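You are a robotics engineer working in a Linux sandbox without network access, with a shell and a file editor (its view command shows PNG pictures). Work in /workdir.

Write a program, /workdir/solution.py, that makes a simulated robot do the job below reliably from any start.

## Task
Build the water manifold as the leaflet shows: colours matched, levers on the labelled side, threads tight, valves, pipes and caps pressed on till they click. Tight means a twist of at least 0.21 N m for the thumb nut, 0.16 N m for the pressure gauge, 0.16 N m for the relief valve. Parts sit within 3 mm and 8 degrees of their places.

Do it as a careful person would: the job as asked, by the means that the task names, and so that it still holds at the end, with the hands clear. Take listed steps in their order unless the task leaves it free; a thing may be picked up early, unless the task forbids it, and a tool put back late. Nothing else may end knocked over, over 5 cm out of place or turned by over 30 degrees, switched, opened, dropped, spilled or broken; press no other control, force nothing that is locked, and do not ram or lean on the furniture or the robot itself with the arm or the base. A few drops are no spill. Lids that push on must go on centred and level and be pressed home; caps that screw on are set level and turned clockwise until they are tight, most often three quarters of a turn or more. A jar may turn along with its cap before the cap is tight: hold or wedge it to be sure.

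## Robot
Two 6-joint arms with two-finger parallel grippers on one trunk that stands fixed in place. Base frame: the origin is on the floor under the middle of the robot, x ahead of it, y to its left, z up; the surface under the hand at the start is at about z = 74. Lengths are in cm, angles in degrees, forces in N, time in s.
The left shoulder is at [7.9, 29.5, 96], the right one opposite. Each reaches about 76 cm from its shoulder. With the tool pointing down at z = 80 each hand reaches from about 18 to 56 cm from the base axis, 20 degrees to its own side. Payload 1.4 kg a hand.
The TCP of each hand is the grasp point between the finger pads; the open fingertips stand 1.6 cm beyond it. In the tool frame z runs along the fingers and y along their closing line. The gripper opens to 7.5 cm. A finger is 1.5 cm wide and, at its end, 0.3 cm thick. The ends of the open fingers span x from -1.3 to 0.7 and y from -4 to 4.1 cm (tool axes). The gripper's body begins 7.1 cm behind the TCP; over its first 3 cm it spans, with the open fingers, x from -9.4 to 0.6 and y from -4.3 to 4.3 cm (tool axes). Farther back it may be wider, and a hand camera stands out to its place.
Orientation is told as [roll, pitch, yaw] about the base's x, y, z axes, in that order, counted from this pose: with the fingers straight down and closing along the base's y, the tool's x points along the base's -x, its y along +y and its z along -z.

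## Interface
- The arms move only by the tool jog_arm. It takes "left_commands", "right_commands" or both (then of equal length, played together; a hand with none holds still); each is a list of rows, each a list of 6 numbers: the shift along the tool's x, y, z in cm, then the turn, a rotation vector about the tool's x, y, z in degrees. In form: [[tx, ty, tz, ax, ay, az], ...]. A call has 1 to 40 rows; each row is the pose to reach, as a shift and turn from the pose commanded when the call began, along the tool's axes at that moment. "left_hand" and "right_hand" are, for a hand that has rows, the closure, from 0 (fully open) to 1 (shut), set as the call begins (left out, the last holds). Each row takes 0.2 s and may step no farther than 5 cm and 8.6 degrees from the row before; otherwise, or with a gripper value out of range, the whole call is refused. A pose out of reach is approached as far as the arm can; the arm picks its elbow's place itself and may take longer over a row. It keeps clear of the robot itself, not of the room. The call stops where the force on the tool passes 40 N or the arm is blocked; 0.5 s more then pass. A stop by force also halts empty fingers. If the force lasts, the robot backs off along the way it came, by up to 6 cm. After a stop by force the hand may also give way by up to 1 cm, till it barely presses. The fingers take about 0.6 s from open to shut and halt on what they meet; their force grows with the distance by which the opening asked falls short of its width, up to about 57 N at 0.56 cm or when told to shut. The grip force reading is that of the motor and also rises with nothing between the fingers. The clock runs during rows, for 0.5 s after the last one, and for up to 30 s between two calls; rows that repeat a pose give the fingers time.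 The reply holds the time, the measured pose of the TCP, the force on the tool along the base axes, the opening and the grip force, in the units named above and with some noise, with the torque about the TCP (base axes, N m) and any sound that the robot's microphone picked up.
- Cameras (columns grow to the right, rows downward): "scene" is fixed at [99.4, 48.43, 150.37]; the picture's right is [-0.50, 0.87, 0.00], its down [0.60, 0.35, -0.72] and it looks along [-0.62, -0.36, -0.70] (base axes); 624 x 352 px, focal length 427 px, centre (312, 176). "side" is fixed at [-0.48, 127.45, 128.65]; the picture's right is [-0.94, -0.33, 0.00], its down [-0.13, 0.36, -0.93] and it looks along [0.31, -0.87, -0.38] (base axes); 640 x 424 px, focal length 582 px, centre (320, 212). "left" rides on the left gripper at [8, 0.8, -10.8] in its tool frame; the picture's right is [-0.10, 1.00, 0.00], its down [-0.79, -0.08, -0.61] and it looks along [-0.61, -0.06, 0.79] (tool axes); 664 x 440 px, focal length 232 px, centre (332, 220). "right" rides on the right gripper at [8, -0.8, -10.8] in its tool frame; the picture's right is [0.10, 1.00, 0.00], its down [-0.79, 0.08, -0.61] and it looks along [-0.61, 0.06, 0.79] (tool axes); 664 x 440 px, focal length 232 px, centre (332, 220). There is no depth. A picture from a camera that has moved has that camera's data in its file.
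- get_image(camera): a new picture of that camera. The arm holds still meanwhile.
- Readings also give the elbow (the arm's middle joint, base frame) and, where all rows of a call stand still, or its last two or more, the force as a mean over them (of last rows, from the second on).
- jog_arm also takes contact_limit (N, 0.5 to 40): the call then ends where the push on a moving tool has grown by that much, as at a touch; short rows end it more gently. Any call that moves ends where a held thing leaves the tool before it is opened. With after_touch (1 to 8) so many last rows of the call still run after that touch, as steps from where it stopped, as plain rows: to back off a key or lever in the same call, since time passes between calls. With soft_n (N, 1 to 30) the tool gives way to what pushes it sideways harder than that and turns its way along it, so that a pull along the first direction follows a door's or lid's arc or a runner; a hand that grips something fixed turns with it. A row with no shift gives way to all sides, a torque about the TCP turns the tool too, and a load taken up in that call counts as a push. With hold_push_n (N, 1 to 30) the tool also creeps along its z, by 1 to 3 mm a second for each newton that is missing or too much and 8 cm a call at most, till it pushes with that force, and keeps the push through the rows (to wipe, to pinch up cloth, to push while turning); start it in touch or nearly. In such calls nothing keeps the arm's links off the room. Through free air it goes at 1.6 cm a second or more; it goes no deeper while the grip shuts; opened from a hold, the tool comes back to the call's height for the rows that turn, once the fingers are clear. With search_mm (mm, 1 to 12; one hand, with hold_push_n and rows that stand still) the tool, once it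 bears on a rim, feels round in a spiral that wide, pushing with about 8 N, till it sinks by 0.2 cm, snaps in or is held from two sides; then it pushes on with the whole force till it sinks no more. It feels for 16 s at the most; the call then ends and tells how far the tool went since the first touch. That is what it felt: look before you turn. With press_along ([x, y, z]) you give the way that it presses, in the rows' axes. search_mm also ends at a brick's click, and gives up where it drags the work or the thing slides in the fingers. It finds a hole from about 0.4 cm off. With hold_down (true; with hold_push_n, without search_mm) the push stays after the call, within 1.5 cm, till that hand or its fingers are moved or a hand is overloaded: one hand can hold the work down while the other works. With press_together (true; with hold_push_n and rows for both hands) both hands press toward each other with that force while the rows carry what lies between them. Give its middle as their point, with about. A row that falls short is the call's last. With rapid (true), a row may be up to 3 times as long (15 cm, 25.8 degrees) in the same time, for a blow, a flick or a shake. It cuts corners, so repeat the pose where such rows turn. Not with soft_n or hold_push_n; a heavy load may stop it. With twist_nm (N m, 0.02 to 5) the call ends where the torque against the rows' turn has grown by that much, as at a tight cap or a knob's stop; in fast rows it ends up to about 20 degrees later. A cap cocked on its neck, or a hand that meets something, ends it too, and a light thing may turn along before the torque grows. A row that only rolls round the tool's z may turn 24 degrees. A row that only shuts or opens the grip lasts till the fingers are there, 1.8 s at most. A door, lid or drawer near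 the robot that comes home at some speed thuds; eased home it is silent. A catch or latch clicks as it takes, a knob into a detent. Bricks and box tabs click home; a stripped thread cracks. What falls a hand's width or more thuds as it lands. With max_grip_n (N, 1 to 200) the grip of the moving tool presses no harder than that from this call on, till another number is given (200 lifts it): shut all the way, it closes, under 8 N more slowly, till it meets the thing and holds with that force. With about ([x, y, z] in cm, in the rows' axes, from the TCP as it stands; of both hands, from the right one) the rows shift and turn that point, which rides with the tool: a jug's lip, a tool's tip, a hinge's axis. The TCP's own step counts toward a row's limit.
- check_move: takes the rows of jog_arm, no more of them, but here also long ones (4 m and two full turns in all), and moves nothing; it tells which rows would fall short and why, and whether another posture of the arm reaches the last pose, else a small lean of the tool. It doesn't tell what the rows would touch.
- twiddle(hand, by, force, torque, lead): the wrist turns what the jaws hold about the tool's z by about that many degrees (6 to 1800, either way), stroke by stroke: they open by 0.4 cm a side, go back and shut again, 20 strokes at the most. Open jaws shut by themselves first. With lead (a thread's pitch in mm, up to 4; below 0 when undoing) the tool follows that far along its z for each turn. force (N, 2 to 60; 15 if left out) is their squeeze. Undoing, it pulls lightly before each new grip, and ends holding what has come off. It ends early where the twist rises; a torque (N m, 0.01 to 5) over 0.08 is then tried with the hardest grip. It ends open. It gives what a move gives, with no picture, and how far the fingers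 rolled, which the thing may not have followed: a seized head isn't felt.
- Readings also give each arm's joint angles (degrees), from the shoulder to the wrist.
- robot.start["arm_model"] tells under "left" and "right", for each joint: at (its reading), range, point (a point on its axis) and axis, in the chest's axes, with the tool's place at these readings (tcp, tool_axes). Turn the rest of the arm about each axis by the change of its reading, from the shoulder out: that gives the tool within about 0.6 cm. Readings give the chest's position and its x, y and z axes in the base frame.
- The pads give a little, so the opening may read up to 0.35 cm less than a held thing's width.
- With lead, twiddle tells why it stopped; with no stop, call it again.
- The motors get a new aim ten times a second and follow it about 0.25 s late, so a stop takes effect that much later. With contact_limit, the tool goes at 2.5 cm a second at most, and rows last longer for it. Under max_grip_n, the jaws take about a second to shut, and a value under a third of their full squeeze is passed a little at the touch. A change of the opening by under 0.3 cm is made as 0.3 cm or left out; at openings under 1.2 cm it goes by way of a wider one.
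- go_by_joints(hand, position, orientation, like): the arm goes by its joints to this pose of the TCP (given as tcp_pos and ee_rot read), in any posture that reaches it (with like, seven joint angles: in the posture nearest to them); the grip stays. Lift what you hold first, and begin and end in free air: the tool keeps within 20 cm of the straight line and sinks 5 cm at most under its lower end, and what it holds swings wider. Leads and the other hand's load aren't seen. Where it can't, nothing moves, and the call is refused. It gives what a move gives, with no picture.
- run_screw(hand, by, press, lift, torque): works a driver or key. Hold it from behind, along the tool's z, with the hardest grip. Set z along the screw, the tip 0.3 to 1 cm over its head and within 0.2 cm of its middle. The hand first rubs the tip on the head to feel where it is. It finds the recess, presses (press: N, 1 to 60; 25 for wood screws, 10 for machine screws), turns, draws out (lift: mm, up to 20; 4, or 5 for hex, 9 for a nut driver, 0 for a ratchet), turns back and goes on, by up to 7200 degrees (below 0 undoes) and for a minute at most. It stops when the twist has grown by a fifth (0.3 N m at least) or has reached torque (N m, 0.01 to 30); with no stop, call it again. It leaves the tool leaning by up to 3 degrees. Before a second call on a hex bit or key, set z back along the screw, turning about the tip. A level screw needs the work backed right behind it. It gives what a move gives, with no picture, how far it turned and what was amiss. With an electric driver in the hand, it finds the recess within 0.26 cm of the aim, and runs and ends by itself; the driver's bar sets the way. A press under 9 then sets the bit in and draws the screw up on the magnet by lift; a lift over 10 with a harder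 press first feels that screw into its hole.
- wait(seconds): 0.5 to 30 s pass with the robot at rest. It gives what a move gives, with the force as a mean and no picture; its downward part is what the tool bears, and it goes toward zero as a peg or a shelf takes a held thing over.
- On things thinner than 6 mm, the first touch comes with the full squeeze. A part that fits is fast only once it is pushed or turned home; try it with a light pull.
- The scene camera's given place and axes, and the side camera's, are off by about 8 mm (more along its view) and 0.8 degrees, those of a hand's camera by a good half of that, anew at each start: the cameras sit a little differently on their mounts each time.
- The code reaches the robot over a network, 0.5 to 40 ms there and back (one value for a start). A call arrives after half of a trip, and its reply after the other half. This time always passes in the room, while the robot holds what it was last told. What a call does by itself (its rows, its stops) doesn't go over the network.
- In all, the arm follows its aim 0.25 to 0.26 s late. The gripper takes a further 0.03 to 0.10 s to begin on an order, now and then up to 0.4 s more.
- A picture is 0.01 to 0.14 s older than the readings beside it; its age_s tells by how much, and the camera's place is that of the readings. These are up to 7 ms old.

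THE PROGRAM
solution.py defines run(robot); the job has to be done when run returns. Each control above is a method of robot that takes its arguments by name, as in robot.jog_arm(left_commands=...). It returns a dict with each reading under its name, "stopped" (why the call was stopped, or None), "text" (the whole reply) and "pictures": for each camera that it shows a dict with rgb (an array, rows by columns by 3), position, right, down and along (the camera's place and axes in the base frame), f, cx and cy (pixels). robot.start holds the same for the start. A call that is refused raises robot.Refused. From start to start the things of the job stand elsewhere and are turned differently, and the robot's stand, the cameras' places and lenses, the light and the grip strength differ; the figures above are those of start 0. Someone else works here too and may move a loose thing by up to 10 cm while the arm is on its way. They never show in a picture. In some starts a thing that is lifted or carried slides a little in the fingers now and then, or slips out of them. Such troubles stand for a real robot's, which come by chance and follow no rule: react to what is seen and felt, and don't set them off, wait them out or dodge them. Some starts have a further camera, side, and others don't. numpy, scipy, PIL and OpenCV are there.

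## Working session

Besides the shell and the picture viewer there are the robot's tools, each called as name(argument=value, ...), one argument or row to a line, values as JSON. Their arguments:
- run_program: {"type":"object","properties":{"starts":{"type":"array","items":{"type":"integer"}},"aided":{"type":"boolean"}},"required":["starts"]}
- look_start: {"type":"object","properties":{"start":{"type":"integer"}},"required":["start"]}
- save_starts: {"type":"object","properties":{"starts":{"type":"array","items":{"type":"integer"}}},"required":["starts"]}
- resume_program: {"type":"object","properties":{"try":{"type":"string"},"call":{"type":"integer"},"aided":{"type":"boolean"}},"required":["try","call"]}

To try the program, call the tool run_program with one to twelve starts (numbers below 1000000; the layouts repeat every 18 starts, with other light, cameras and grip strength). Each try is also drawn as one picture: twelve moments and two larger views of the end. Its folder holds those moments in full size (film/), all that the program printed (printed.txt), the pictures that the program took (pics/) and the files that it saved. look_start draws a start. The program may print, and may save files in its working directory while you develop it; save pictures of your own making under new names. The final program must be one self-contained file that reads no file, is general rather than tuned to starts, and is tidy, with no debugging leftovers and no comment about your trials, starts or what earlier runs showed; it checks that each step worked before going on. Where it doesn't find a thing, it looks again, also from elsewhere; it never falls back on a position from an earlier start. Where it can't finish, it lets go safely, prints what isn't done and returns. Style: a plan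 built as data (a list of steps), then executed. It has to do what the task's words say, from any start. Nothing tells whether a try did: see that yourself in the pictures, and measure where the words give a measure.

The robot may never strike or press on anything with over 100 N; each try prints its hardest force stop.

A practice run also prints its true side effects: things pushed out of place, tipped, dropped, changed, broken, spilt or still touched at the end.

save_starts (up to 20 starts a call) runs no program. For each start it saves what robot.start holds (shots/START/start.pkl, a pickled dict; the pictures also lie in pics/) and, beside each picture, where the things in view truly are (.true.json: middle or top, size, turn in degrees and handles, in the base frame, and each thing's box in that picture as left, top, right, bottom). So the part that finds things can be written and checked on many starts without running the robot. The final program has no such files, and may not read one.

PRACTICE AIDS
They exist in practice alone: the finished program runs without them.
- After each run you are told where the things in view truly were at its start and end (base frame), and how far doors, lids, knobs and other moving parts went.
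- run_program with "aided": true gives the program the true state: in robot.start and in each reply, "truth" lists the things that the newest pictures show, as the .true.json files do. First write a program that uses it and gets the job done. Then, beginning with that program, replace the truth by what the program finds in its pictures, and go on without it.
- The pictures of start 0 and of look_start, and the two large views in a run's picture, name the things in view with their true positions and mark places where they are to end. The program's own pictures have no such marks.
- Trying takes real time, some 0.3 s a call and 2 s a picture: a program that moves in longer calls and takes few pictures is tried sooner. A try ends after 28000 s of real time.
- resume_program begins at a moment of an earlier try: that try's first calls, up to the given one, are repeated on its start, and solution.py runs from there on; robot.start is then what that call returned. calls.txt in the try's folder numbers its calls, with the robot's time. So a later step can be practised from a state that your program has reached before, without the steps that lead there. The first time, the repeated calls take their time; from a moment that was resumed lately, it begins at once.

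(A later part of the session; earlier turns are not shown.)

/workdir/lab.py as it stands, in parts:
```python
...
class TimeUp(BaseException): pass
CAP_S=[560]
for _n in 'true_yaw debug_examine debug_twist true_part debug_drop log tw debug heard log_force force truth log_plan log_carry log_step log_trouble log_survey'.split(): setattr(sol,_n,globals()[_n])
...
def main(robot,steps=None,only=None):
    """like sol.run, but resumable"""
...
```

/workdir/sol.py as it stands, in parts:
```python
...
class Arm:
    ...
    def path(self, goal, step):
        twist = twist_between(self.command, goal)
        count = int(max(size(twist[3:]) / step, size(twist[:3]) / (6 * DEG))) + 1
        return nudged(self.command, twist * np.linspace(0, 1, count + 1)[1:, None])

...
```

```bash
cd /workdir; cat runs/0*/dbg.txt runs/0*/printed.txt 2>/dev/null | grep -o "the [a-z ]* slipped out" | sort | uniq -c; grep -l "manifold bar slipped" runs/0*/dbg.txt; grep -h "TROUBLE bar" runs/0[23]*/dbg.txt | cut -c1-160; sed -n 100,175p src/70_plan.py
```

```text
      4 the blue lever valve slipped out
     11 the blue pipe slipped out
      3 the far end the thumb nut slipped out
     26 the green lever valve slipped out
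      6 the green pipe slipped out
      1 the inlet end the thumb nut slipped out
      2 the manifold bar slipped out
      8 the pressure gauge slipped out
     19 the red lever valve slipped out
     12 the red pipe slipped out
     11 the relief valve slipped out
      7 the spacer sleeve slipped out
     20 the test cap slipped out
     18 the thumb nut slipped out
     11 the white lever valve slipped out
      4 the white pipe slipped out
runs/034_start127/dbg.txt
[276] TROUBLE bar the manifold bar is not where it was
[301] TROUBLE bar the manifold bar is not where it was
[327] TROUBLE bar the manifold bar is not where it was
[355] TROUBLE bar the manifold bar is not where it was
[378] TROUBLE bar the manifold bar is not where it was
[406] TROUBLE bar the manifold bar is not where it was
[219] TROUBLE bar the manifold bar is not where it was
[241] TROUBLE bar the manifold bar is not where it was
[267] TROUBLE bar the manifold bar is not where it was
[292] TROUBLE bar the manifold bar is not where it was
[315] TROUBLE bar the manifold bar is not where it was
[343] TROUBLE bar the manifold bar is not where it was
[233] TROUBLE bar the left hand is held up by something 
[292] TROUBLE bar the left hand is held up by something 
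[354] TROUBLE bar the left hand is held up by something 
[416] TROUBLE bar the left hand is held up by something 
[471] TROUBLE bar the left hand is held up by something 
[712] TROUBLE bar the manifold bar does not get nearer to its place 
[925] TROUBLE bar the manifold bar does not get nearer to its place 
[1122] TROUBLE bar the manifold bar does not get nearer to its place 
[238] TROUBLE bar the manifold bar had to be pushed into the open first 
[276] TROUBLE bar the manifold bar had to be pushed into the open first 
[294] TROUBLE bar no hand can get at the manifold bar 
[294] TROUBLE bar no hand can get at the manifold bar 
[294] TROUBLE bar no hand can get at the manifold bar 
[294] TROUBLE bar no hand can get at the manifold bar 
[294] TROUBLE bar no hand can get at the manifold bar 
[294] TROUBLE bar no hand can get at the manifold bar 
[324] TROUBLE bar no arm can bring the manifold bar to its place 
[324] TROUBLE bar no arm can bring the manifold bar to its place 
[324] TROUBLE bar no arm can bring the manifold bar to its place 
[324] TROUBLE bar no arm can bring the manifold bar to its place 
[324] TROUBLE bar no arm can bring the manifold bar to its place 
[324] TROUBLE bar no arm can bring the manifold bar to its place 
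[324] TROUBLE bar no arm can bring the manifold bar to its place 
[324] TROUBLE bar no arm can bring the manifold bar to its place 
[324] TROUBLE bar no arm can bring the manifold bar to its place 
[324] TROUBLE bar no arm can bring the manifold bar to its place 
[324] TROUBLE bar no arm can bring the manifold bar to its place 
[324] TROUBLE bar no arm can bring the manifold bar to its place 
[266] TROUBLE bar the manifold bar is not on its place 
[403] TROUBLE bar no manifold bar is to be seen 
[583] TROUBLE bar no manifold bar is to be seen 
[763] TROUBLE bar no manifold bar is to be seen 
[943] TROUBLE bar no manifold bar is to be seen 
[1123] TROUBLE bar no manifold bar is to be seen 
[1303] TROUBLE bar no manifold bar is to be seen 
[1483] TROUBLE bar no manifold bar is to be seen 
[1663] TROUBLE bar no manifold bar is to be seen 
[1843] TROUBLE bar no manifold bar is to be seen 
[2023] TROUBLE bar no manifold bar is to be seen 
[2203] TROUBLE bar no manifold bar is to be seen 
[383] TROUBLE bar the manifold bar slipped out of the right hand 

def free_spots(arms, scene, part):
    """A few places on the bare table at which a part may be set down: before the plate, and near each arm."""
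    spots = apply(scene.plate, np.c_[tuple(combinations(np.arange(-20, 10, 1.5), np.arange(-54, 55, 1.5), [0]))])
    spots[:, 2] = scene.floor(spots)
    spots = spots[spots[:, 2] < TABLE + PLATE_TOP - 0.1]
    obstacles, radius = scene.obstacles(part), part.kind.reach + 1.2
    ring = turned(about(Z, np.arange(16) * math.pi / 8), X * radius)
    around = np.vstack([balls(np.vstack([ring, ring * 0.65, ring * 0.3]) + 0.7 * Z, 0.3), [[0, 0, radius + 2, radius]]])
    wishes = [apply(scene.plate, (x, y, 0)) for x, y in [(-11, 0), (-11, 9), (-11, -9), (-16, 0)]]
    wishes += [apply(arm.calibration.foot, (x, y * arm.sign, TABLE)) for arm in arms for x, y in [(30, 8), (38, 30)]]
    chosen = []
    for wish in wishes:
        for spot in spots[np.argsort(np.linalg.norm(spots - wish, axis=1))[:150]]:
            if all(size(spot - other) > 3.5 for other in chosen) and obstacles.gap(around + [*spot, 0], 0.4) > 0.3:
                chosen.append(spot)
                break
    return chosen


def free_stops(arms, scene, part):
    """Poses in which a part may be set down on its way.

    The table leaves the hand too little room for a quarter turn, so a squat part may be left to tip the last bit itself.
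    """
    kind, obstacles = part.kind, scene.obstacles(part)
    if kind is BAR:
        frames = [scene.plate @ pose(-back * X) for back in (7.5, 10, 13, 16)]
        return [frame for frame in frames if obstacles.gap(placed(frame, balls(kind.skin + 0.5 * Z, 0))) > 0.4]
    rests = [rest for rest in kind.rests if rest[2, 2] > -0.5]
    rests += [kind.resting(tilt) for tilt in (10, 100) if kind.squat and part.frame[2, 2] < 0.5]
    frames = [pose(rotation=about(Z, yaw * DEG)) @ rest for rest in rests
              for yaw in (range(0, 360, 20) if kind.keyed or abs(rest[2, 2]) < 0.99 else [0])]
    return [shifted(frame, spot) for spot in free_spots(arms, scene, part) for frame in frames]


def unsteady(kind, frames):
    """Whether a part that is let go in these poses may tip or roll."""
    return kind.squat & (abs(frames[..., 2, 2]) < 0.99) | (kind in PIPES.values()) & (frames[..., 2, 2] > 0.9)


def plan_stop(arms, scene, arm):
    """Where the arm can set down the part that it holds, as it holds it."""
    part, obstacles = arm.held, scene.obstacles(arm.held)
    poses = stances(part.kind, np.array(free_stops(arms, scene, part))).reshape(-1, 4, 4)
    tools = poses @ inverse(arm.hold)
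    costs = reach_costs(arm, tools, [0, 5]) + 2.0 * unsteady(part.kind, poses)
    for k in np.argsort(costs)[:min(np.isfinite(costs).sum(), 200)]:
        if room(arm, tools[k], min(arm.width + 1, OPEN), obstacles, 5.0) > 0.2:
            return poses[k]
    raise Trouble(f"the {arm.side} arm finds no place to set the {part.kind.name} down")


def skew_for(part):
    return STEEP_SKEW if part.kind.propped(part.frame) else SKEW


def first_grasps(arms, part, skew=STEEP_SKEW):
    """The ways in which an arm reaches a part where it lies, cheapest first, as the arm, the grasp and the part's pose."""
    grasps, starts = grasps_of(part.kind), stances(part.kind, part.frame)
    tools = starts @ np.array([grasp.frame for grasp in grasps])[:, None]
    costs = np.array([reach_costs(arm, tools, [0, 5], skew) for arm in arms]) + [[grasp.grip.cost] for grasp in grasps]
    order = np.transpose(np.unravel_index(np.argsort(costs, None)[:np.isfinite(costs).sum()], costs.shape))
    return [(arms[side], grasps[grasp], starts[stance]) for side, grasp, stance in order[:1500]]


def grasp_room(arm, grasp, frame, obstacles):
    return room(arm, frame @ grasp.frame, min(grasp.span + 0.8, OPEN), obstacles, 5.0)


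def plan_aside(arms, scene, part, away_from):
    """How to move a part to the open table just as it lies, well away from a point; None if that cannot be done."""
    obstacles = scene.obstacles(part)
    spots = [spot for spot in free_spots(arms, scene, part) if size(spot - away_from) > 9]
    roomy = (option for option in first_grasps(arms, part) if spots and grasp_room(*option, obstacles) > 0.1)
    for arm, grasp, start in itertools.islice(roomy, 20):
```

```bash
cd /workdir; grep -l "no manifold bar is to be seen" runs/0*/dbg.txt; grep -A25 "manifold bar slipped" runs/034_start127/dbg.txt | cut -c1-170 | head -50; grep -B12 "manifold bar slipped" runs/034_start127/dbg.txt | cut -c1-170 | head -30
```

```text
runs/033_start106/dbg.txt
[383] TROUBLE bar the manifold bar slipped out of the right hand 
[385] checkpoint == bar sim 549.3
[412]   found manifold bar [23.21 -4.34 76.26] 1.0 0.55 0.73
[412] survey 7 missing [] trays {1: array([-0. , -8.5, 32. ]), -1: array([ -0. ,  -2.5, -32.5])}
[412]  carry manifold bar [23.21 -4.34 76.26] 1.0 r w5.97 0>0
[418]   track manifold bar 0.71 0.75 854 [-0.01  0.04 -0.17 -0.03 -0.01  0.01]
[418]   track manifold bar 0.71 0.75 853 [-0.    0.04 -0.17 -0.03 -0.01  0.01]
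[432]   down [ 0.12  0.24 -0.15 -0.05  0.04  0.11] open 7.5 F[ 0.  1. -0.]
[433]   shut 5.94 5.97 [ 0.13  0.05  0.05 -0.05  0.04  0.1 ]
[437]   held 755 0.79 [-0.16 -0.34  0.   -0.14  0.01  0.07] | other 748 [-0.16 -0.37  0.   -0.14  0.01  0.07] 5.94
[440]   held 738 0.77 [-0.02  0.09 -0.01  0.01  0.    0.  ] | other 739 [-0.02  0.09 -0.01  0.01  0.    0.  ] 5.94
[440]   mount 136 156 [ 0.04  0.04  0.14 -0.17  0.07  0.12]
[447]   held 726 0.75 [-0.03 -0.04  0.01 -0.    0.   -0.  ] | other 728 [-0.03 -0.06  0.01 -0.    0.   -0.  ] 5.94
[447]   mount 139 154 [ 0.09  0.03 -0.07 -0.05  0.02  0.17]
[450]     step [0. 0.] [ 0.01 -0.08  0.17  0.1   0.16  3.33] push -0.24 F[-0.  1. -5.] T(-1.2 0.1 6.4 t0 y-90)
[451]     step [0. 0.] [ 0.22 -0.37  0.2   0.18  0.2   3.12] push -0.14 F[ 1.  2. -5.] T(-1.1 0.2 6.1 t0 y-90)
[452]     step [0. 0.] [-0.08  0.12  0.09 -0.06 -0.21  2.56] push -0.28 F[ 3.  3. -5.] T(-1.4 -0.2 5.5 t0 y-90)
[453]     step [0. 0.] [ 0.02 -0.08  0.1   0.04 -0.14  2.49] push -0.04 F[-1. -1. -6.] T(-1.3 -0.1 5.5 t0 y-90)
[454]     step [0. 0.] [ 0.32 -0.36  0.04  0.2   0.03  2.4 ] push 0.18 F[-0.  1. -5.] T(-1.1 0.0 5.4 t1 y-90)
[455]     step [0. 0.] [ 0.43 -0.46 -0.    0.12 -0.05  2.01] push 0.09 F[ 5.  4. -5.] T(-1.2 -0.1 5.0 t1 y-90)
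[456]     step [0. 0.] [ 0.42 -0.46 -0.    0.07 -0.06  1.67] push 0.15 F[ 1.  0. -5.] T(-1.3 -0.1 4.6 t1 y-90)
[457]     sink [ 0.73 -0.65  0.05  0.02 -0.08  1.14] push 0.27 F[ 2.  2. -5.] T(-1.3 -0.1 4.0 t1 y-90)
[458]     sink [ 0.93 -0.74  0.09 -0.   -0.08  0.72] push 0.39 F[-0.  2. -5.] T(-1.3 -0.1 3.5 t1 y-90)
[459]     sink [ 1.04 -0.83  0.13 -0.   -0.09  0.34] push 0.42 F[ 1.  1. -4.] T(-1.3 -0.1 3.1 t1 y-90)
[460]     sink [ 1.24 -0.91  0.14  0.03 -0.09  0.27] push 0.73 F[ 0.  3. -2.] T(-1.3 -0.1 3.0 t2 y-90)
[460]     is in? [ 1.24 -0.91  0.14  0.03 -0.09  0.27]
[297]     sink [ 0.1  -0.14  0.03  0.11 -0.1   0.17] push 0.77 F[-1.  2.  5.] T(0.0 -15.3 0.9 t1 y102)
[302]   inspect [32, 30, 13] 59 [ 0.46 -0.45  0.    0.02 -0.04  0.06] T(0.0 -15.3 0.9 t0 y102)
[302] checkpoint == bar sim 416.8
[304]   back out 4 [0. 0. 1.] -3.12
[362]   found manifold bar [21.23 -4.09 76.34] 1.0 0.55 0.75
[362] survey 18 missing [] trays {1: array([-0. , -8.5, 32. ]), -1: array([ -0. ,  -2.5, -32.5])}
[362]  carry manifold bar [21.23 -4.09 76.34] 1.0 r w5.97 0>0
[368]   track manifold bar 0.69 0.76 839 [ 0.17  0.02 -0.28 -0.29  0.03 -0.1 ]
[368]   track manifold bar 0.69 0.76 838 [ 0.17  0.03 -0.28 -0.29  0.03 -0.1 ]
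[380]   down [ 0.15 -0.   -0.14 -0.03 -0.07  0.03] open 7.5 F[0. 0. 1.]
[381]   shut 5.94 5.97 [ 0.15  0.1  -0.05 -0.09 -0.08  0.01]
[383]    !! right stopped in row 5 (right hand): the held thing left the tool; the commanded pose is now the measured one  [ 0.6 -1.7  0.3]
[383] TROUBLE bar the manifold bar slipped out of the right hand 
```

```bash
cd /workdir; sed -i 's/^CAP_S=\[560\]/CAP_S=[900]/' lab.py; cat > solution.py <<'E'
import sys; sys.path.insert(0,"/workdir")
import lab
def run(robot):
    lab.main(robot,steps=2)
E
cp sol.py tmp/sol043.py; timeout 560 ./py tmp/smoke.py 77 2>&1 | tail -3
```

```text
    if r.get('time',0)>CAP_S[0]: raise TimeUp()
                                 ^^^^^^^^^^^^^^
lab.TimeUp
```

run_program(
  starts=[159,157,148,153,149,151,155,150,152,142,143,145],
  aided=true,
)

```text
start 159: the program ran to its end; ended at 419 s after 318 calls; force stops 0; side effects: none; picture: runs/043_start159/film.png
truly, at the start (base frame, cm): mounting plate middle [45.5, -1.0, 76.7], turned -90.0 degrees; manifold bar middle [28.4, -1.8, 76.1], turned -82.0 degrees; spacer sleeve middle [28.3, 32.3, 75.5], turned -47.0 degrees; spacer sleeve middle [29.6, 25.1, 75.5], turned 94.0 degrees; thumb nut middle [29.2, 41.5, 75.2], turned 101.0 degrees; thumb nut middle [35.2, 45.5, 74.8], turned 128.0 degrees; blue lever valve middle [44.5, 34.8, 75.4], turned 129.0 degrees; blue pipe middle [55.8, -38.4, 74.9], turned -6.0 degrees; test cap middle [41.0, -25.1, 75.5], turned -90.0 degrees; red lever valve middle [56.8, 39.7, 75.0], turned -18.0 degrees; red pipe middle [36.5, -50.5, 74.9], turned 91.0 degrees; test cap middle [35.1, -30.0, 75.5], turned -7.0 degrees; white lever valve middle [58.8, 32.5, 75.0], turned -94.0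 degrees; white pipe middle [48.5, -25.1, 77.8], turned -90.0 degrees; test cap middle [40.4, -40.8, 75.5], turned 92.0 degrees; green lever valve middle [44.4, 42.8, 76.9], turned 160.0 degrees
truly, at the end (base frame, cm): mounting plate middle [45.5, -1.0, 76.7], turned -90.0 degrees; manifold bar middle [44.2, -1.1, 79.2], turned -90.0 degrees; spacer sleeve middle [45.6, -16.2, 76.0], turned -32.0 degrees; spacer sleeve middle [45.6, 14.1, 76.0], turned 138.0 degrees; thumb nut middle [29.2, 41.5, 75.2], turned 101.0 degrees; thumb nut middle [35.2, 45.5, 74.8], turned 128.0 degrees; blue lever valve middle [44.5, 34.8, 75.4], turned 129.0 degrees; blue pipe middle [55.8, -38.4, 74.9], turned -6.0 degrees; test cap middle [41.0, -25.1, 75.5], turned -90.0 degrees; red lever valve middle [56.8, 39.7, 75.0], turned -18.0 degrees; red pipe middle [36.5, -50.5, 74.9], turned 91.0 degrees; test cap middle [35.1, -30.0, 75.5], turned -7.0 degrees; white lever valve middle [58.8, 32.5, 75.0], turned -94.0 degrees; white pipe middle [48.5, -25.1, 77.8], turned -90.0 degrees; test cap middle [40.4, -40.8, 75.5], turned 92.0 degrees; green lever valve middle [44.4, 42.8, 76.9], turned 160.0 degrees

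start 157: the program ran to its end; ended at 348 s after 259 calls; force stops 0; side effects: none; picture: runs/043_start157/film.png
truly, at the start (base frame, cm): mounting plate middle [45.5, -1.0, 76.7], turned -90.0 degrees; manifold bar middle [28.4, -1.8, 76.1], turned -83.0 degrees; spacer sleeve middle [41.1, 37.4, 75.5], turned -134.0 degrees; spacer sleeve middle [33.5, 33.3, 75.5], turned -91.0 degrees; thumb nut middle [38.9, 47.7, 74.8], turned -107.0 degrees; thumb nut middle [39.0, 25.5, 75.2], turned -90.0 degrees; blue lever valve middle [56.3, 41.6, 75.0], turned -3.0 degrees; blue pipe middle [48.5, -30.7, 77.8], turned -90.0 degrees; test cap middle [41.0, -25.1, 75.5], turned -90.0 degrees; red lever valve middle [45.7, 35.0, 75.5], turned -1.0 degrees; red pipe middle [50.9, -47.4, 74.9], turned -87.0 degrees; test cap middle [31.9, -25.8, 75.5], turned 7.0 degrees; white lever valve middle [47.5, 23.1, 76.9], turned -90.0 degrees; white pipe middle [48.5, -25.1, 77.8], turned -90.0 degrees; test cap middle [41.0, -36.3, 75.5], turned -90.0 degrees; green lever valve middle [56.7, 31.1, 75.0], turned -3.0 degrees
truly, at the end (base frame, cm): mounting plate middle [45.5, -1.0, 76.7], turned -90.0 degrees; manifold bar middle [44.2, -0.9, 79.2], turned -90.0 degrees; spacer sleeve middle [45.5, -16.3, 76.0], turned 163.0 degrees; spacer sleeve middle [45.6, 14.1, 76.0], turned -140.0 degrees; thumb nut middle [38.9, 47.7, 74.8], turned -107.0 degrees; thumb nut middle [39.0, 25.5, 75.2], turned -90.0 degrees; blue lever valve middle [56.3, 41.6, 75.0], turned -3.0 degrees; blue pipe middle [48.5, -30.7, 77.8], turned -90.0 degrees; test cap middle [41.0, -25.1, 75.5], turned -90.0 degrees; red lever valve middle [45.7, 35.0, 75.5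], turned -1.0 degrees; red pipe middle [50.9, -47.4, 74.9], turned -87.0 degrees; test cap middle [31.9, -25.8, 75.5], turned 7.0 degrees; white lever valve middle [47.5, 23.1, 76.9], turned -90.0 degrees; white pipe middle [48.5, -25.1, 77.8], turned -90.0 degrees; test cap middle [41.0, -36.3, 75.5], turned -90.0 degrees; green lever valve middle [56.7, 31.1, 75.0], turned -3.0 degrees

start 148: the program ran to its end; ended at 373 s after 269 calls; force stops 0; side effects: none; picture: runs/043_start148/film.png
truly, at the start (base frame, cm): mounting plate middle [35.5, -1.0, 76.7], turned -90.0 degrees; manifold bar middle [18.4, -1.0, 76.1], turned -91.0 degrees; spacer sleeve middle [20.2, 26.5, 75.5], turned -2.0 degrees; spacer sleeve middle [23.8, 33.7, 75.5], turned 100.0 degrees; thumb nut middle [29.0, 46.8, 74.8], turned -33.0 degrees; thumb nut middle [31.5, 34.2, 75.2], turned 156.0 degrees; blue lever valve middle [49.8, 32.4, 75.0], turned 39.0 degrees; blue pipe middle [38.5, -30.7, 77.8], turned -90.0 degrees; test cap middle [31.0, -25.1, 75.5], turned -90.0 degrees; red lever valve middle [46.5, 42.4, 75.0], turned -7.0 degrees; red pipe middle [28.3, -52.0, 74.9], turned 96.0 degrees; test cap middle [31.0, -30.7, 75.5], turned -90.0 degrees; white lever valve middle [46.5, 23.8, 75.0], turned -160.0 degrees; white pipe middle [38.5, -25.1, 77.8], turned -90.0 degrees; test cap middle [18.0, -40.0, 75.5], turned 147.0 degrees; green lever valve middle [40.3, 31.4, 75.4], turned -138.0 degrees
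truly, at the end (base frame, cm): mounting plate middle [35.5, -1.0, 76.7], turned -90.0 degrees; manifold bar middle [34.3, -1.1, 79.2], turned -90.0 degrees; spacer sleeve middle [35.6, 14.1, 76.0], turned -71.0 degrees; spacer sleeve middle [35.5, -16.2, 76.0], turned -44.0 degrees; thumb nut middle [29.0, 46.8, 74.8], turned -33.0 degrees; thumb nut middle [31.5, 34.2, 75.2], turned 156.0 degrees; blue lever valve middle [49.8, 32.4, 75.0], turned 39.0 degrees; blue pipe middle [38.5, -30.7, 77.8], turned -90.0 degrees; test cap middle [31.0, -25.1, 75.5], turned -90.0 degrees; red lever valve middle [46.5, 42.4, 75.0], turned -7.0 degrees; red pipe middle [28.3, -52.0, 74.9], turned 96.0 degrees; test cap middle [31.0, -30.7, 75.5], turned -90.0 degrees; white lever valve middle [46.5, 23.8, 75.0], turned -160.0 degrees; white pipe middle [38.5, -25.1, 77.8], turned -90.0 degrees; test cap middle [18.0, -40.0, 75.5], turned 147.0 degrees; green lever valve middle [40.3, 31.4, 75.4], turned -138.0 degrees

start 153: the program ran to its end; ended at 379 s after 278 calls; force stops 0; side effects: none; picture: runs/043_start153/film.png
truly, at the start (base frame, cm): mounting plate middle [35.5, -6.0, 76.7], turned -90.0 degrees; manifold bar middle [19.6, -6.5, 76.1], turned -88.0 degrees; spacer sleeve middle [19.2, 29.8, 75.5], turned 138.0 degrees; spacer sleeve middle [21.5, 20.5, 75.5], turned -90.0 degrees; thumb nut middle [26.8, 34.5, 75.2], turned 131.0 degrees; thumb nut middle [26.9, 27.6, 75.2], turned 153.0 degrees; blue lever valve middle [40.2, 37.3, 76.9], turned 115.0 degrees; blue pipe middle [38.5, -35.7, 77.8], turned -90.0 degrees; test cap middle [31.0, -30.1, 75.5], turned -90.0 degrees; red lever valve middle [46.1, 30.4, 75.0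], turned -174.0 degrees; red pipe middle [33.3, -47.0, 75.3], turned -114.0 degrees; test cap middle [47.5, -44.2, 75.1], turned 162.0 degrees; white lever valve middle [37.5, 18.1, 76.9], turned -90.0 degrees; white pipe middle [38.5, -30.1, 77.8], turned -90.0 degrees; test cap middle [31.0, -41.3, 75.5], turned -90.0 degrees; green lever valve middle [32.6, 29.1, 75.4], turned 105.0 degrees
truly, at the end (base frame, cm): mounting plate middle [35.5, -6.0, 76.7], turned -90.0 degrees; manifold bar middle [34.4, -6.1, 79.2], turned -90.0 degrees; spacer sleeve middle [35.6, -21.2, 76.0], turned 105.0 degrees; spacer sleeve middle [35.5, 9.1, 76.0], turned -168.0 degrees; thumb nut middle [26.8, 34.5, 75.2], turned 131.0 degrees; thumb nut middle [26.9, 27.6, 75.2], turned 153.0 degrees; blue lever valve middle [40.2, 37.3, 76.9], turned 115.0 degrees; blue pipe middle [38.5, -35.7, 77.8], turned -90.0 degrees; test cap middle [31.0, -30.1, 75.5], turned -90.0 degrees; red lever valve middle [46.1, 30.4, 75.0], turned -174.0 degrees; red pipe middle [33.3, -47.0, 75.3], turned -114.0 degrees; test cap middle [47.5, -44.2, 75.1], turned 162.0 degrees; white lever valve middle [37.5, 18.1, 76.9], turned -90.0 degrees; white pipe middle [38.5, -30.1, 77.8], turned -90.0 degrees; test cap middle [31.0, -41.3, 75.5], turned -90.0 degrees; green lever valve middle [32.6, 29.1, 75.4], turned 105.0 degrees

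start 149: the program ran to its end; ended at 360 s after 255 calls; force stops 0; side effects: none; picture: runs/043_start149/film.png
truly, at the start (base frame, cm): mounting plate middle [35.5, 9.0, 76.7], turned -90.0 degrees; manifold bar middle [21.0, 7.7, 76.1], turned -95.0 degrees; spacer sleeve middle [24.7, 46.1, 75.5], turned 42.0 degrees; spacer sleeve middle [18.1, 47.4, 75.5], turned -154.0 degrees; thumb nut middle [15.6, 56.9, 74.8], turned -54.0 degrees; thumb nut middle [18.6, 40.2, 75.2], turned -75.0 degrees; blue lever valve middle [40.7, 42.8, 75.4], turned 57.0 degrees; blue pipe middle [38.5, -20.7, 77.8], turned -90.0 degrees; test cap middle [33.1, -29.6, 75.5], turned 39.0 degrees; red lever valve middle [46.5, 53.3, 75.0], turned 2.0 degrees; red pipe middle [29.2, -39.7, 74.9], turned 45.0 degrees; test cap middle [31.0, -20.7, 75.5], turned -90.0 degrees; white lever valve middle [47.1, 39.2, 75.0], turned -73.0 degrees; white pipe middle [38.5, -15.1, 77.8], turned -90.0 degrees; test cap middle [24.1, -21.3, 75.5], turned -11.0 degrees; green lever valve middle [34.9, 46.4, 75.4], turned 9.0 degrees
truly, at the end (base frame, cm): mounting plate middle [35.5, 9.0, 76.7], turned -90.0 degrees; manifold bar middle [34.4, 9.1, 79.2], turned -90.0 degrees; spacer sleeve middle [35.6, 24.2, 76.0], turned -32.0 degrees; spacer sleeve middle [35.4, -6.2, 76.0], turned 55.0 degrees; thumb nut middle [15.6, 56.9, 74.8], turned -54.0 degrees; thumb nut middle [18.6, 40.2, 75.2], turned -75.0 degrees; blue lever valve middle [40.7, 42.8, 75.4], turned 57.0 degrees; blue pipe middle [38.5, -20.7, 77.8], turned -90.0 degrees; test cap middle [33.1, -29.6, 75.5], turned 39.0 degrees; red lever valve middle [46.5, 53.3, 75.0], turned 2.0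 degrees; red pipe middle [29.2, -39.7, 74.9], turned 45.0 degrees; test cap middle [31.0, -20.7, 75.5], turned -90.0 degrees; white lever valve middle [47.1, 39.2, 75.0], turned -73.0 degrees; white pipe middle [38.5, -15.1, 77.8], turned -90.0 degrees; test cap middle [24.1, -21.3, 75.5], turned -11.0 degrees; green lever valve middle [34.9, 46.4, 75.4], turned 9.0 degrees
spacer at the far end: the spacer sleeve is not where it was

start 151: the program ran to its end; ended at 355 s after 264 calls; force stops 0; side effects: none; picture: runs/043_start151/film.png
truly, at the start (base frame, cm): mounting plate middle [50.5, 14.0, 76.7], turned -90.0 degrees; manifold bar middle [33.7, 15.5, 76.1], turned -86.0 degrees; spacer sleeve middle [37.6, 50.8, 75.5], turned -40.0 degrees; spacer sleeve middle [34.4, 45.9, 75.5], turned -159.0 degrees; thumb nut middle [44.7, 56.0, 75.2], turned 164.0 degrees; thumb nut middle [44.0, 47.5, 75.2], turned -125.0 degrees; blue lever valve middle [52.5, 43.7, 76.9], turned -90.0 degrees; blue pipe middle [53.5, -15.7, 77.8], turned -90.0 degrees; test cap middle [46.0, -10.1, 75.5], turned -90.0 degrees; red lever valve middle [55.5, 55.7, 75.4], turned 139.0 degrees; red pipe middle [58.9, -36.3, 74.9], turned 169.0 degrees; test cap middle [37.2, -8.2, 75.5], turned -6.0 degrees; white lever valve middle [63.5, 43.0, 75.0], turned 117.0 degrees; white pipe middle [53.5, -10.1, 77.8], turned -90.0 degrees; test cap middle [46.0, -21.3, 75.5], turned -90.0 degrees; green lever valve middle [61.6, 54.1, 75.0], turned 89.0 degrees
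truly, at the end (base frame, cm): mounting plate middle [50.5, 14.0, 76.7], turned -90.0 degrees; manifold bar middle [49.2, 14.1, 79.2], turned -90.0 degrees; spacer sleeve middle [50.6, -1.2, 76.0], turned -43.0 degrees; spacer sleeve middle [50.6, 29.2, 76.0], turned 169.0 degrees; thumb nut middle [44.7, 56.0, 75.2], turned 164.0 degrees; thumb nut middle [44.0, 47.5, 75.2], turned -125.0 degrees; blue lever valve middle [52.5, 43.7, 76.9], turned -90.0 degrees; blue pipe middle [53.5, -15.7, 77.8], turned -90.0 degrees; test cap middle [46.0, -10.1, 75.5], turned -90.0 degrees; red lever valve middle [55.5, 55.7, 75.5], turned 139.0 degrees; red pipe middle [58.9, -36.3, 74.9], turned 169.0 degrees; test cap middle [37.2, -8.2, 75.5], turned -6.0 degrees; white lever valve middle [63.5, 43.0, 75.0], turned 117.0 degrees; white pipe middle [53.5, -10.1, 77.8], turned -90.0 degrees; test cap middle [46.0, -21.3, 75.5], turned -90.0 degrees; green lever valve middle [61.6, 54.1, 75.0], turned 89.0 degrees

start 155: the program ran to its end; ended at 382 s after 271 calls; force stops 0; side effects: none; picture: runs/043_start155/film.png
truly, at the start (base frame, cm): mounting plate middle [50.5, 4.0, 76.7], turned -90.0 degrees; manifold bar middle [36.1, 3.4, 76.1], turned -91.0 degrees; spacer sleeve middle [36.3, 46.8, 75.5], turned 93.0 degrees; spacer sleeve middle [31.6, 52.1, 75.1], turned -19.0 degrees; thumb nut middle [34.3, 36.7, 75.2], turned -156.0 degrees; thumb nut middle [40.0, 53.2, 74.8], turned 59.0 degrees; blue lever valve middle [48.5, 45.7, 75.4], turned -112.0 degrees; blue pipe middle [61.5, -34.2, 74.9], turned 13.0 degrees; test cap middle [46.0, -20.1, 75.5], turned -90.0 degrees; red lever valve middle [62.0, 31.5, 75.0],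 turned -19.0 degrees; red pipe middle [40.0, -39.1, 75.3], turned -85.0 degrees; test cap middle [34.4, -28.9, 75.5], turned -4.0 degrees; white lever valve middle [52.5, 28.1, 76.9], turned -90.0 degrees; white pipe middle [53.5, -20.1, 77.8], turned -90.0 degrees; test cap middle [56.0, -36.0, 75.5], turned 128.0 degrees; green lever valve middle [56.7, 41.5, 75.5], turned -9.0 degrees
truly, at the end (base frame, cm): mounting plate middle [50.5, 4.0, 76.7], turned -90.0 degrees; manifold bar middle [49.2, 4.1, 79.2], turned -90.0 degrees; spacer sleeve middle [50.5, 19.1, 76.0], turned -10.0 degrees; spacer sleeve middle [50.6, -11.3, 76.0], turned -136.0 degrees; thumb nut middle [34.3, 36.7, 75.2], turned -156.0 degrees; thumb nut middle [40.0, 53.2, 74.8], turned 59.0 degrees; blue lever valve middle [48.5, 45.7, 75.4], turned -112.0 degrees; blue pipe middle [61.5, -34.2, 74.9], turned 13.0 degrees; test cap middle [46.0, -20.1, 75.5], turned -90.0 degrees; red lever valve middle [62.0, 31.5, 75.0], turned -19.0 degrees; red pipe middle [40.0, -39.1, 75.3], turned -85.0 degrees; test cap middle [34.4, -28.9, 75.5], turned -4.0 degrees; white lever valve middle [52.5, 28.1, 76.9], turned -90.0 degrees; white pipe middle [53.5, -20.1, 77.8], turned -90.0 degrees; test cap middle [56.0, -36.0, 75.5], turned 128.0 degrees; green lever valve middle [56.7, 41.5, 75.5], turned -9.0 degrees

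start 150: the program ran to its end; ended at 461 s after 311 calls; force stops 0; side effects: none; picture: runs/043_start150/film.png
truly, at the start (base frame, cm): mounting plate middle [45.5, 14.0, 76.7], turned -90.0 degrees; manifold bar middle [31.5, 13.2, 76.1], turned -89.0 degrees; spacer sleeve middle [40.2, 62.9, 75.1], turned -25.0 degrees; spacer sleeve middle [39.4, 47.9, 75.5], turned 24.0 degrees; thumb nut middle [32.1, 62.8, 74.8], turned 7.0 degrees; thumb nut middle [39.0, 40.5, 75.2], turned -90.0 degrees; blue lever valve middle [47.5, 43.7, 76.9], turned -90.0 degrees; blue pipe middle [48.5, -15.7, 77.8], turned -90.0 degrees; test cap middle [28.3, -18.8, 75.5], turned 64.0 degrees; red lever valve middle [44.0, 55.7, 75.4], turned -68.0 degrees; red pipe middle [55.9, -30.6, 74.9], turned -22.0 degrees; test cap middle [33.6, -14.7, 75.5], turned 93.0 degrees; white lever valve middle [47.5, 38.1, 76.9], turned -90.0 degrees; white pipe middle [52.1, -23.7, 75.3], turned -176.0 degrees; test cap middle [30.0, -24.9, 75.5], turned 118.0 degrees; green lever valve middle [56.9, 46.0, 75.0], turned -26.0 degrees
truly, at the end (base frame, cm): mounting plate middle [45.5, 14.0, 76.7], turned -90.0 degrees; manifold bar middle [44.2, 14.1, 79.2], turned -90.0 degrees; spacer sleeve middle [45.6, -1.2, 76.0], turned -101.0 degrees; spacer sleeve middle [45.6, 29.2, 76.0], turned -8.0 degrees; thumb nut middle [32.1, 62.8, 74.8], turned 7.0 degrees; thumb nut middle [39.0, 40.5, 75.2], turned -90.0 degrees; blue lever valve middle [47.5, 43.7, 76.9], turned -90.0 degrees; blue pipe middle [48.5, -15.7, 77.8], turned -90.0 degrees; test cap middle [28.3, -18.8, 75.5], turned 64.0 degrees; red lever valve middle [44.0, 55.7, 75.4], turned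 -68.0 degrees; red pipe middle [55.9, -30.6, 74.9], turned -22.0 degrees; test cap middle [33.6, -14.7, 75.5], turned 93.0 degrees; white lever valve middle [47.5, 38.1, 76.9], turned -90.0 degrees; white pipe middle [52.1, -23.7, 75.3], turned -176.0 degrees; test cap middle [30.0, -24.9, 75.5], turned 118.0 degrees; green lever valve middle [56.9, 46.0, 75.0], turned -26.0 degrees

start 152: the program ran to its end; ended at 464 s after 324 calls; force stops 0; side effects: none; picture: runs/043_start152/film.png
truly, at the start (base frame, cm): mounting plate middle [40.5, -1.0, 76.7], turned -90.0 degrees; manifold bar middle [26.1, -1.9, 76.1], turned -87.0 degrees; spacer sleeve middle [29.9, 46.0, 75.1], turned 109.0 degrees; spacer sleeve middle [22.7, 29.4, 75.5], turned -40.0 degrees; thumb nut middle [24.8, 34.9, 75.2], turned 68.0 degrees; thumb nut middle [24.1, 47.9, 74.8], turned -158.0 degrees; blue lever valve middle [48.0, 32.2, 76.9], turned 100.0 degrees; blue pipe middle [43.5, -30.7, 77.8], turned -90.0 degrees; test cap middle [36.0, -25.1, 75.5], turned -90.0 degrees; red lever valve middle [39.6, 40.4, 75.4], turned 44.0 degrees; red pipe middle [28.9, -49.8, 74.9], turned -124.0 degrees; test cap middle [36.0, -30.7, 75.5], turned -90.0 degrees; white lever valve middle [42.5, 23.1, 76.9], turned -90.0 degrees; white pipe middle [54.6, -39.1, 74.9], turned -125.0 degrees; test cap middle [36.0, -36.3, 75.5], turned -90.0 degrees; green lever valve middle [39.6, 34.0, 75.4], turned 148.0 degrees
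truly, at the end (base frame, cm): mounting plate middle [40.5, -1.0, 76.7], turned -90.0 degrees; manifold bar middle [39.2, -1.1, 79.2], turned -90.0 degrees; spacer sleeve middle [40.5, -16.3, 76.0], turned -37.0 degrees; spacer sleeve middle [40.6, 14.2, 76.0], turned -141.0 degrees; thumb nut middle [24.4, 34.2, 75.2], turned 69.0 degrees; thumb nut middle [24.1, 47.9, 74.8], turned -158.0 degrees; blue lever valve middle [47.6, 32.0, 76.9], turned 102.0 degrees; blue pipe middle [43.5, -30.7, 77.8], turned -90.0 degrees; test cap middle [36.0, -25.1, 75.5], turned -90.0 degrees; red lever valve middle [39.1, 40.1, 75.5], turned 45.0 degrees; red pipe middle [28.9, -49.8, 74.9], turned -124.0 degrees; test cap middle [36.0, -30.7, 75.5], turned -90.0 degrees; white lever valve middle [42.3, 22.8, 76.9], turned -89.0 degrees; white pipe middle [54.6, -39.1, 74.9], turned -125.0 degrees; test cap middle [36.0, -36.3, 75.5], turned -90.0 degrees; green lever valve middle [39.2, 33.7, 75.5], turned 150.0 degrees

start 142: the program ran to its end; ended at 342 s after 241 calls; force stops 0; side effects: none; picture: runs/043_start142/film.png
truly, at the start (base frame, cm): mounting plate middle [40.5, -1.0, 76.7], turned -90.0 degrees; manifold bar middle [22.9, 0.3, 76.1], turned -98.0 degrees; spacer sleeve middle [36.5, 40.6, 75.5], turned -102.0 degrees; spacer sleeve middle [35.6, 46.9, 75.1], turned -72.0 degrees; thumb nut middle [34.9, 33.6, 75.2], turned -71.0 degrees; thumb nut middle [24.6, 28.9, 75.2], turned 105.0 degrees; blue lever valve middle [45.0, 36.1, 75.6], turned 179.0 degrees; blue pipe middle [43.5, -30.7, 77.8], turned -90.0 degrees; test cap middle [36.0, -25.1, 75.5], turned -90.0 degrees; red lever valve middle [43.5, 42.9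, 76.9], turned 160.0 degrees; red pipe middle [30.8, -41.0, 75.3], turned 29.0 degrees; test cap middle [24.7, -24.9, 75.5], turned -115.0 degrees; white lever valve middle [42.5, 23.1, 76.9], turned -90.0 degrees; white pipe middle [43.5, -25.1, 77.8], turned -90.0 degrees; test cap middle [36.0, -36.3, 75.5], turned -90.0 degrees; green lever valve middle [51.1, 35.1, 75.0], turned 168.0 degrees
truly, at the end (base frame, cm): mounting plate middle [40.5, -1.0, 76.7], turned -90.0 degrees; manifold bar middle [39.2, -1.1, 79.2], turned -90.0 degrees; spacer sleeve middle [40.6, 14.1, 76.0], turned -144.0 degrees; spacer sleeve middle [40.5, -16.3, 76.0], turned -161.0 degrees; thumb nut middle [34.9, 33.6, 75.2], turned -71.0 degrees; thumb nut middle [24.6, 28.9, 75.2], turned 105.0 degrees; blue lever valve middle [45.0, 36.1, 75.6], turned 179.0 degrees; blue pipe middle [43.5, -30.7, 77.8], turned -90.0 degrees; test cap middle [36.0, -25.1, 75.5], turned -90.0 degrees; red lever valve middle [43.5, 42.9, 76.9], turned 160.0 degrees; red pipe middle [30.8, -41.0, 75.3], turned 29.0 degrees; test cap middle [24.7, -24.9, 75.5], turned -115.0 degrees; white lever valve middle [42.5, 23.1, 76.9], turned -90.0 degrees; white pipe middle [43.5, -25.1, 77.8], turned -90.0 degrees; test cap middle [36.0, -36.3, 75.5], turned -90.0 degrees; green lever valve middle [51.1, 35.1, 75.0], turned 168.0 degrees

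start 143: the program ran to its end; ended at 475 s after 341 calls; force stops 0; side effects: none; picture: runs/043_start143/film.png
truly, at the start (base frame, cm): mounting plate middle [40.5, -1.0, 76.7], turned -90.0 degrees; manifold bar middle [24.7, -1.6, 76.1], turned -93.0 degrees; spacer sleeve middle [21.7, 40.3, 75.5], turned 38.0 degrees; spacer sleeve middle [31.3, 31.6, 75.5], turned 34.0 degrees; thumb nut middle [30.0, 40.5, 75.2], turned 174.0 degrees; thumb nut middle [23.7, 27.6, 75.2], turned -150.0 degrees; blue lever valve middle [45.4, 31.4, 75.4], turned -171.0 degrees; blue pipe middle [43.5, -30.7, 77.8], turned -90.0 degrees; test cap middle [36.0, -25.1, 75.5], turned -90.0 degrees; red lever valve middle [51.4, 38.6, 75.0], turned 3.0 degrees; red pipe middle [27.8, -49.1, 74.9], turned -117.0 degrees; test cap middle [29.1, -33.2, 75.5], turned 26.0 degrees; white lever valve middle [54.9, 26.2, 75.0], turned -8.0 degrees; white pipe middle [43.5, -25.1, 77.8], turned -90.0 degrees; test cap middle [36.0, -36.3, 75.5], turned -90.0 degrees; green lever valve middle [38.6, 34.6, 75.4], turned -117.0 degrees
truly, at the end (base frame, cm): mounting plate middle [40.5, -1.0, 76.7], turned -90.0 degrees; manifold bar middle [39.2, -1.1, 79.2], turned -90.0 degrees; spacer sleeve middle [40.5, -16.2, 76.0], turned 41.0 degrees; spacer sleeve middle [40.6, 14.2, 76.0], turned 4.0 degrees; thumb nut middle [30.0, 40.7, 75.2], turned 173.0 degrees; thumb nut middle [23.6, 27.7, 75.2], turned -150.0 degrees; blue lever valve middle [45.3, 31.4, 75.5], turned -171.0 degrees; blue pipe middle [43.5, -30.7, 77.8], turned -90.0 degrees; test cap middle [36.0, -25.1, 75.5], turned -90.0 degrees; red lever valve middle [51.4, 38.6, 75.0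], turned 3.0 degrees; red pipe middle [27.8, -49.1, 74.9], turned -117.0 degrees; test cap middle [29.1, -33.2, 75.5], turned 26.0 degrees; white lever valve middle [54.9, 26.2, 75.0], turned -8.0 degrees; white pipe middle [43.5, -25.1, 77.8], turned -90.0 degrees; test cap middle [36.0, -36.3, 75.5], turned -90.0 degrees; green lever valve middle [38.6, 34.7, 75.5], turned -117.0 degrees

start 145: the program ran to its end; ended at 378 s after 256 calls; force stops 0; side effects: none; picture: runs/043_start145/film.png
truly, at the start (base frame, cm): mounting plate middle [35.5, -1.0, 76.7], turned -90.0 degrees; manifold bar middle [19.0, -1.6, 76.1], turned -90.0 degrees; spacer sleeve middle [18.2, 46.2, 75.1], turned 6.0 degrees; spacer sleeve middle [19.4, 41.5, 75.5], turned 74.0 degrees; thumb nut middle [31.3, 40.3, 75.2], turned 115.0 degrees; thumb nut middle [27.3, 32.7, 75.2], turned -155.0 degrees; blue lever valve middle [37.5, 28.7, 76.9], turned -90.0 degrees; blue pipe middle [38.5, -30.7, 77.8], turned -90.0 degrees; test cap middle [31.0, -25.1, 75.5], turned -90.0 degrees; red lever valve middle [36.1, 35.5, 75.4], turned -89.0 degrees; red pipe middle [35.5, -49.4, 74.9], turned -87.0 degrees; test cap middle [26.4, -40.9, 75.5], turned 89.0 degrees; white lever valve middle [37.5, 23.1, 76.9], turned -90.0 degrees; white pipe middle [38.5, -25.1, 77.8], turned -90.0 degrees; test cap middle [31.0, -36.3, 75.5], turned -90.0 degrees; green lever valve middle [49.3, 37.7, 75.0], turned 16.0 degrees
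truly, at the end (base frame, cm): mounting plate middle [35.5, -1.0, 76.7], turned -90.0 degrees; manifold bar middle [34.4, -1.1, 79.2], turned -90.0 degrees; spacer sleeve middle [35.5, -16.2, 76.0], turned 87.0 degrees; spacer sleeve middle [35.5, 14.1, 76.0], turned 4.0 degrees; thumb nut middle [31.3, 40.3, 75.2], turned 115.0 degrees; thumb nut middle [27.3, 32.7, 75.2], turned -155.0 degrees; blue lever valve middle [37.5, 28.7, 76.9], turned -90.0 degrees; blue pipe middle [38.5, -30.7, 77.8], turned -90.0 degrees; test cap middle [31.0, -25.1, 75.5], turned -90.0 degrees; red lever valve middle [36.1, 35.5, 75.4], turned -89.0 degrees; red pipe middle [35.5, -49.4, 74.9], turned -87.0 degrees; test cap middle [26.4, -40.9, 75.5], turned 89.0 degrees; white lever valve middle [37.5, 23.1, 76.9], turned -90.0 degrees; white pipe middle [38.5, -25.1, 77.8], turned -90.0 degrees; test cap middle [31.0, -36.3, 75.5], turned -90.0 degrees; green lever valve middle [49.3, 37.7, 75.0], turned 16.0 degrees
```

```bash
cd /workdir; cat build.sh; ./build.sh; ./py mk.py; ls -la final.py; diff <(cat tmp/final037.py) final.py
```

```text
#!/bin/bash
cd /workdir; cat src/*.py > sol.py; python3 -m py_compile sol.py
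unused arg strain arm
unused arg strain point
unused arg fasten arm
unused arg fasten fresh
unused arg fasten arm
unused arg fasten fresh
unused arg strain arm
unused arg strain point
undefined set()
2855 lines; long: []
-rw-r--r-- 1 agent agent 145126 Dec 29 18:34 final.py
226c226,229
<     """A sort of part. Its z axis points up once it is fitted, and its origin is the middle of its foot."""
---
>     """A sort of part. Its z axis points up once it is fitted, and its origin is the middle of its foot.
> 
>     The weight, in N, is given where it is enough to bend the arm.
>     """
231a235
>     weight: float = 0.0
295c299,300
<     [Grip(3.7, 5.97, 0.65, (0, 180), leans=(0, 30)), Grip(3.9, 5.97, 0.6, (0, 180), cost=0.5, leans=(20, 30))], keyed=True)
---
>     [Grip(3.7, 5.97, 0.65, (0, 180), leans=(0, 30)), Grip(3.9, 5.97, 0.6, (0, 180), cost=0.5, leans=(20, 30))],
>     keyed=True, weight=5.6)
1277a1283,1290
>     def braced(self, joints):
>         """The joints to command for a posture, as the soft arm sags under the held part's weight."""
>         if not (self.held and self.held.kind.weight):
>             return joints
>         point = apply(self.chain.forward(joints)[0] @ self.hold, self.held.kind.middle)
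>         sag = self.held.kind.weight * self.chain.levers(joints, point) / Chain.STIFFNESS
>         return np.clip(joints - sag, *(self.chain.limits + [0.5 * DEG, -0.5 * DEG]).T)
> 
1383c1396
<         way = [self.chain.backward(self.command), *self.route(self.reach(tool), widest)]
---
>         way = [self.chain.backward(self.command), *map(self.braced, self.route(self.reach(tool), widest))]
1394c1407
<         return self.play(self.path(self.chain.forward(self.reach(tool))[0], step), width, **options)
---
>         return self.play(self.path(self.chain.forward(self.braced(self.reach(tool)))[0], step), width, **options)
2362a2376
>     Where the joint is felt, a right look is not enough; where it is proven, by a twist or a click, it need not be seen.
2366c2380
<     spins, felt, hop, lowest, proud = 0, False, (0.6,), -0.5, np.inf
---
>     spins, felt, proven, hop, lowest, proud = 0, False, False, (0.6,), -0.5, np.inf
2395c2409
<     spins, felt, lowest = 3, True, 0.25
---
>     spins, felt, proven, lowest = 3, True, True, 0.25
2493c2507
<     felt, hop = True, (1.5, 1.5)
---
>     felt, proven, hop = True, True, (1.5, 1.5, 0.9, 0.4)
2740c2754
<         if miss is None and not (fast and fitting.joint.felt):
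---
>         if miss is None and not (fast and fitting.joint.proven):
2771c2785
<             arm.check(arm.shift(Z * (joint.rise + 3 - descent.height), 1.0))
---
>             arm.check(arm.line(shifted(arm.tool, Z * (joint.rise + 3 - descent.height)), 1.0))
```

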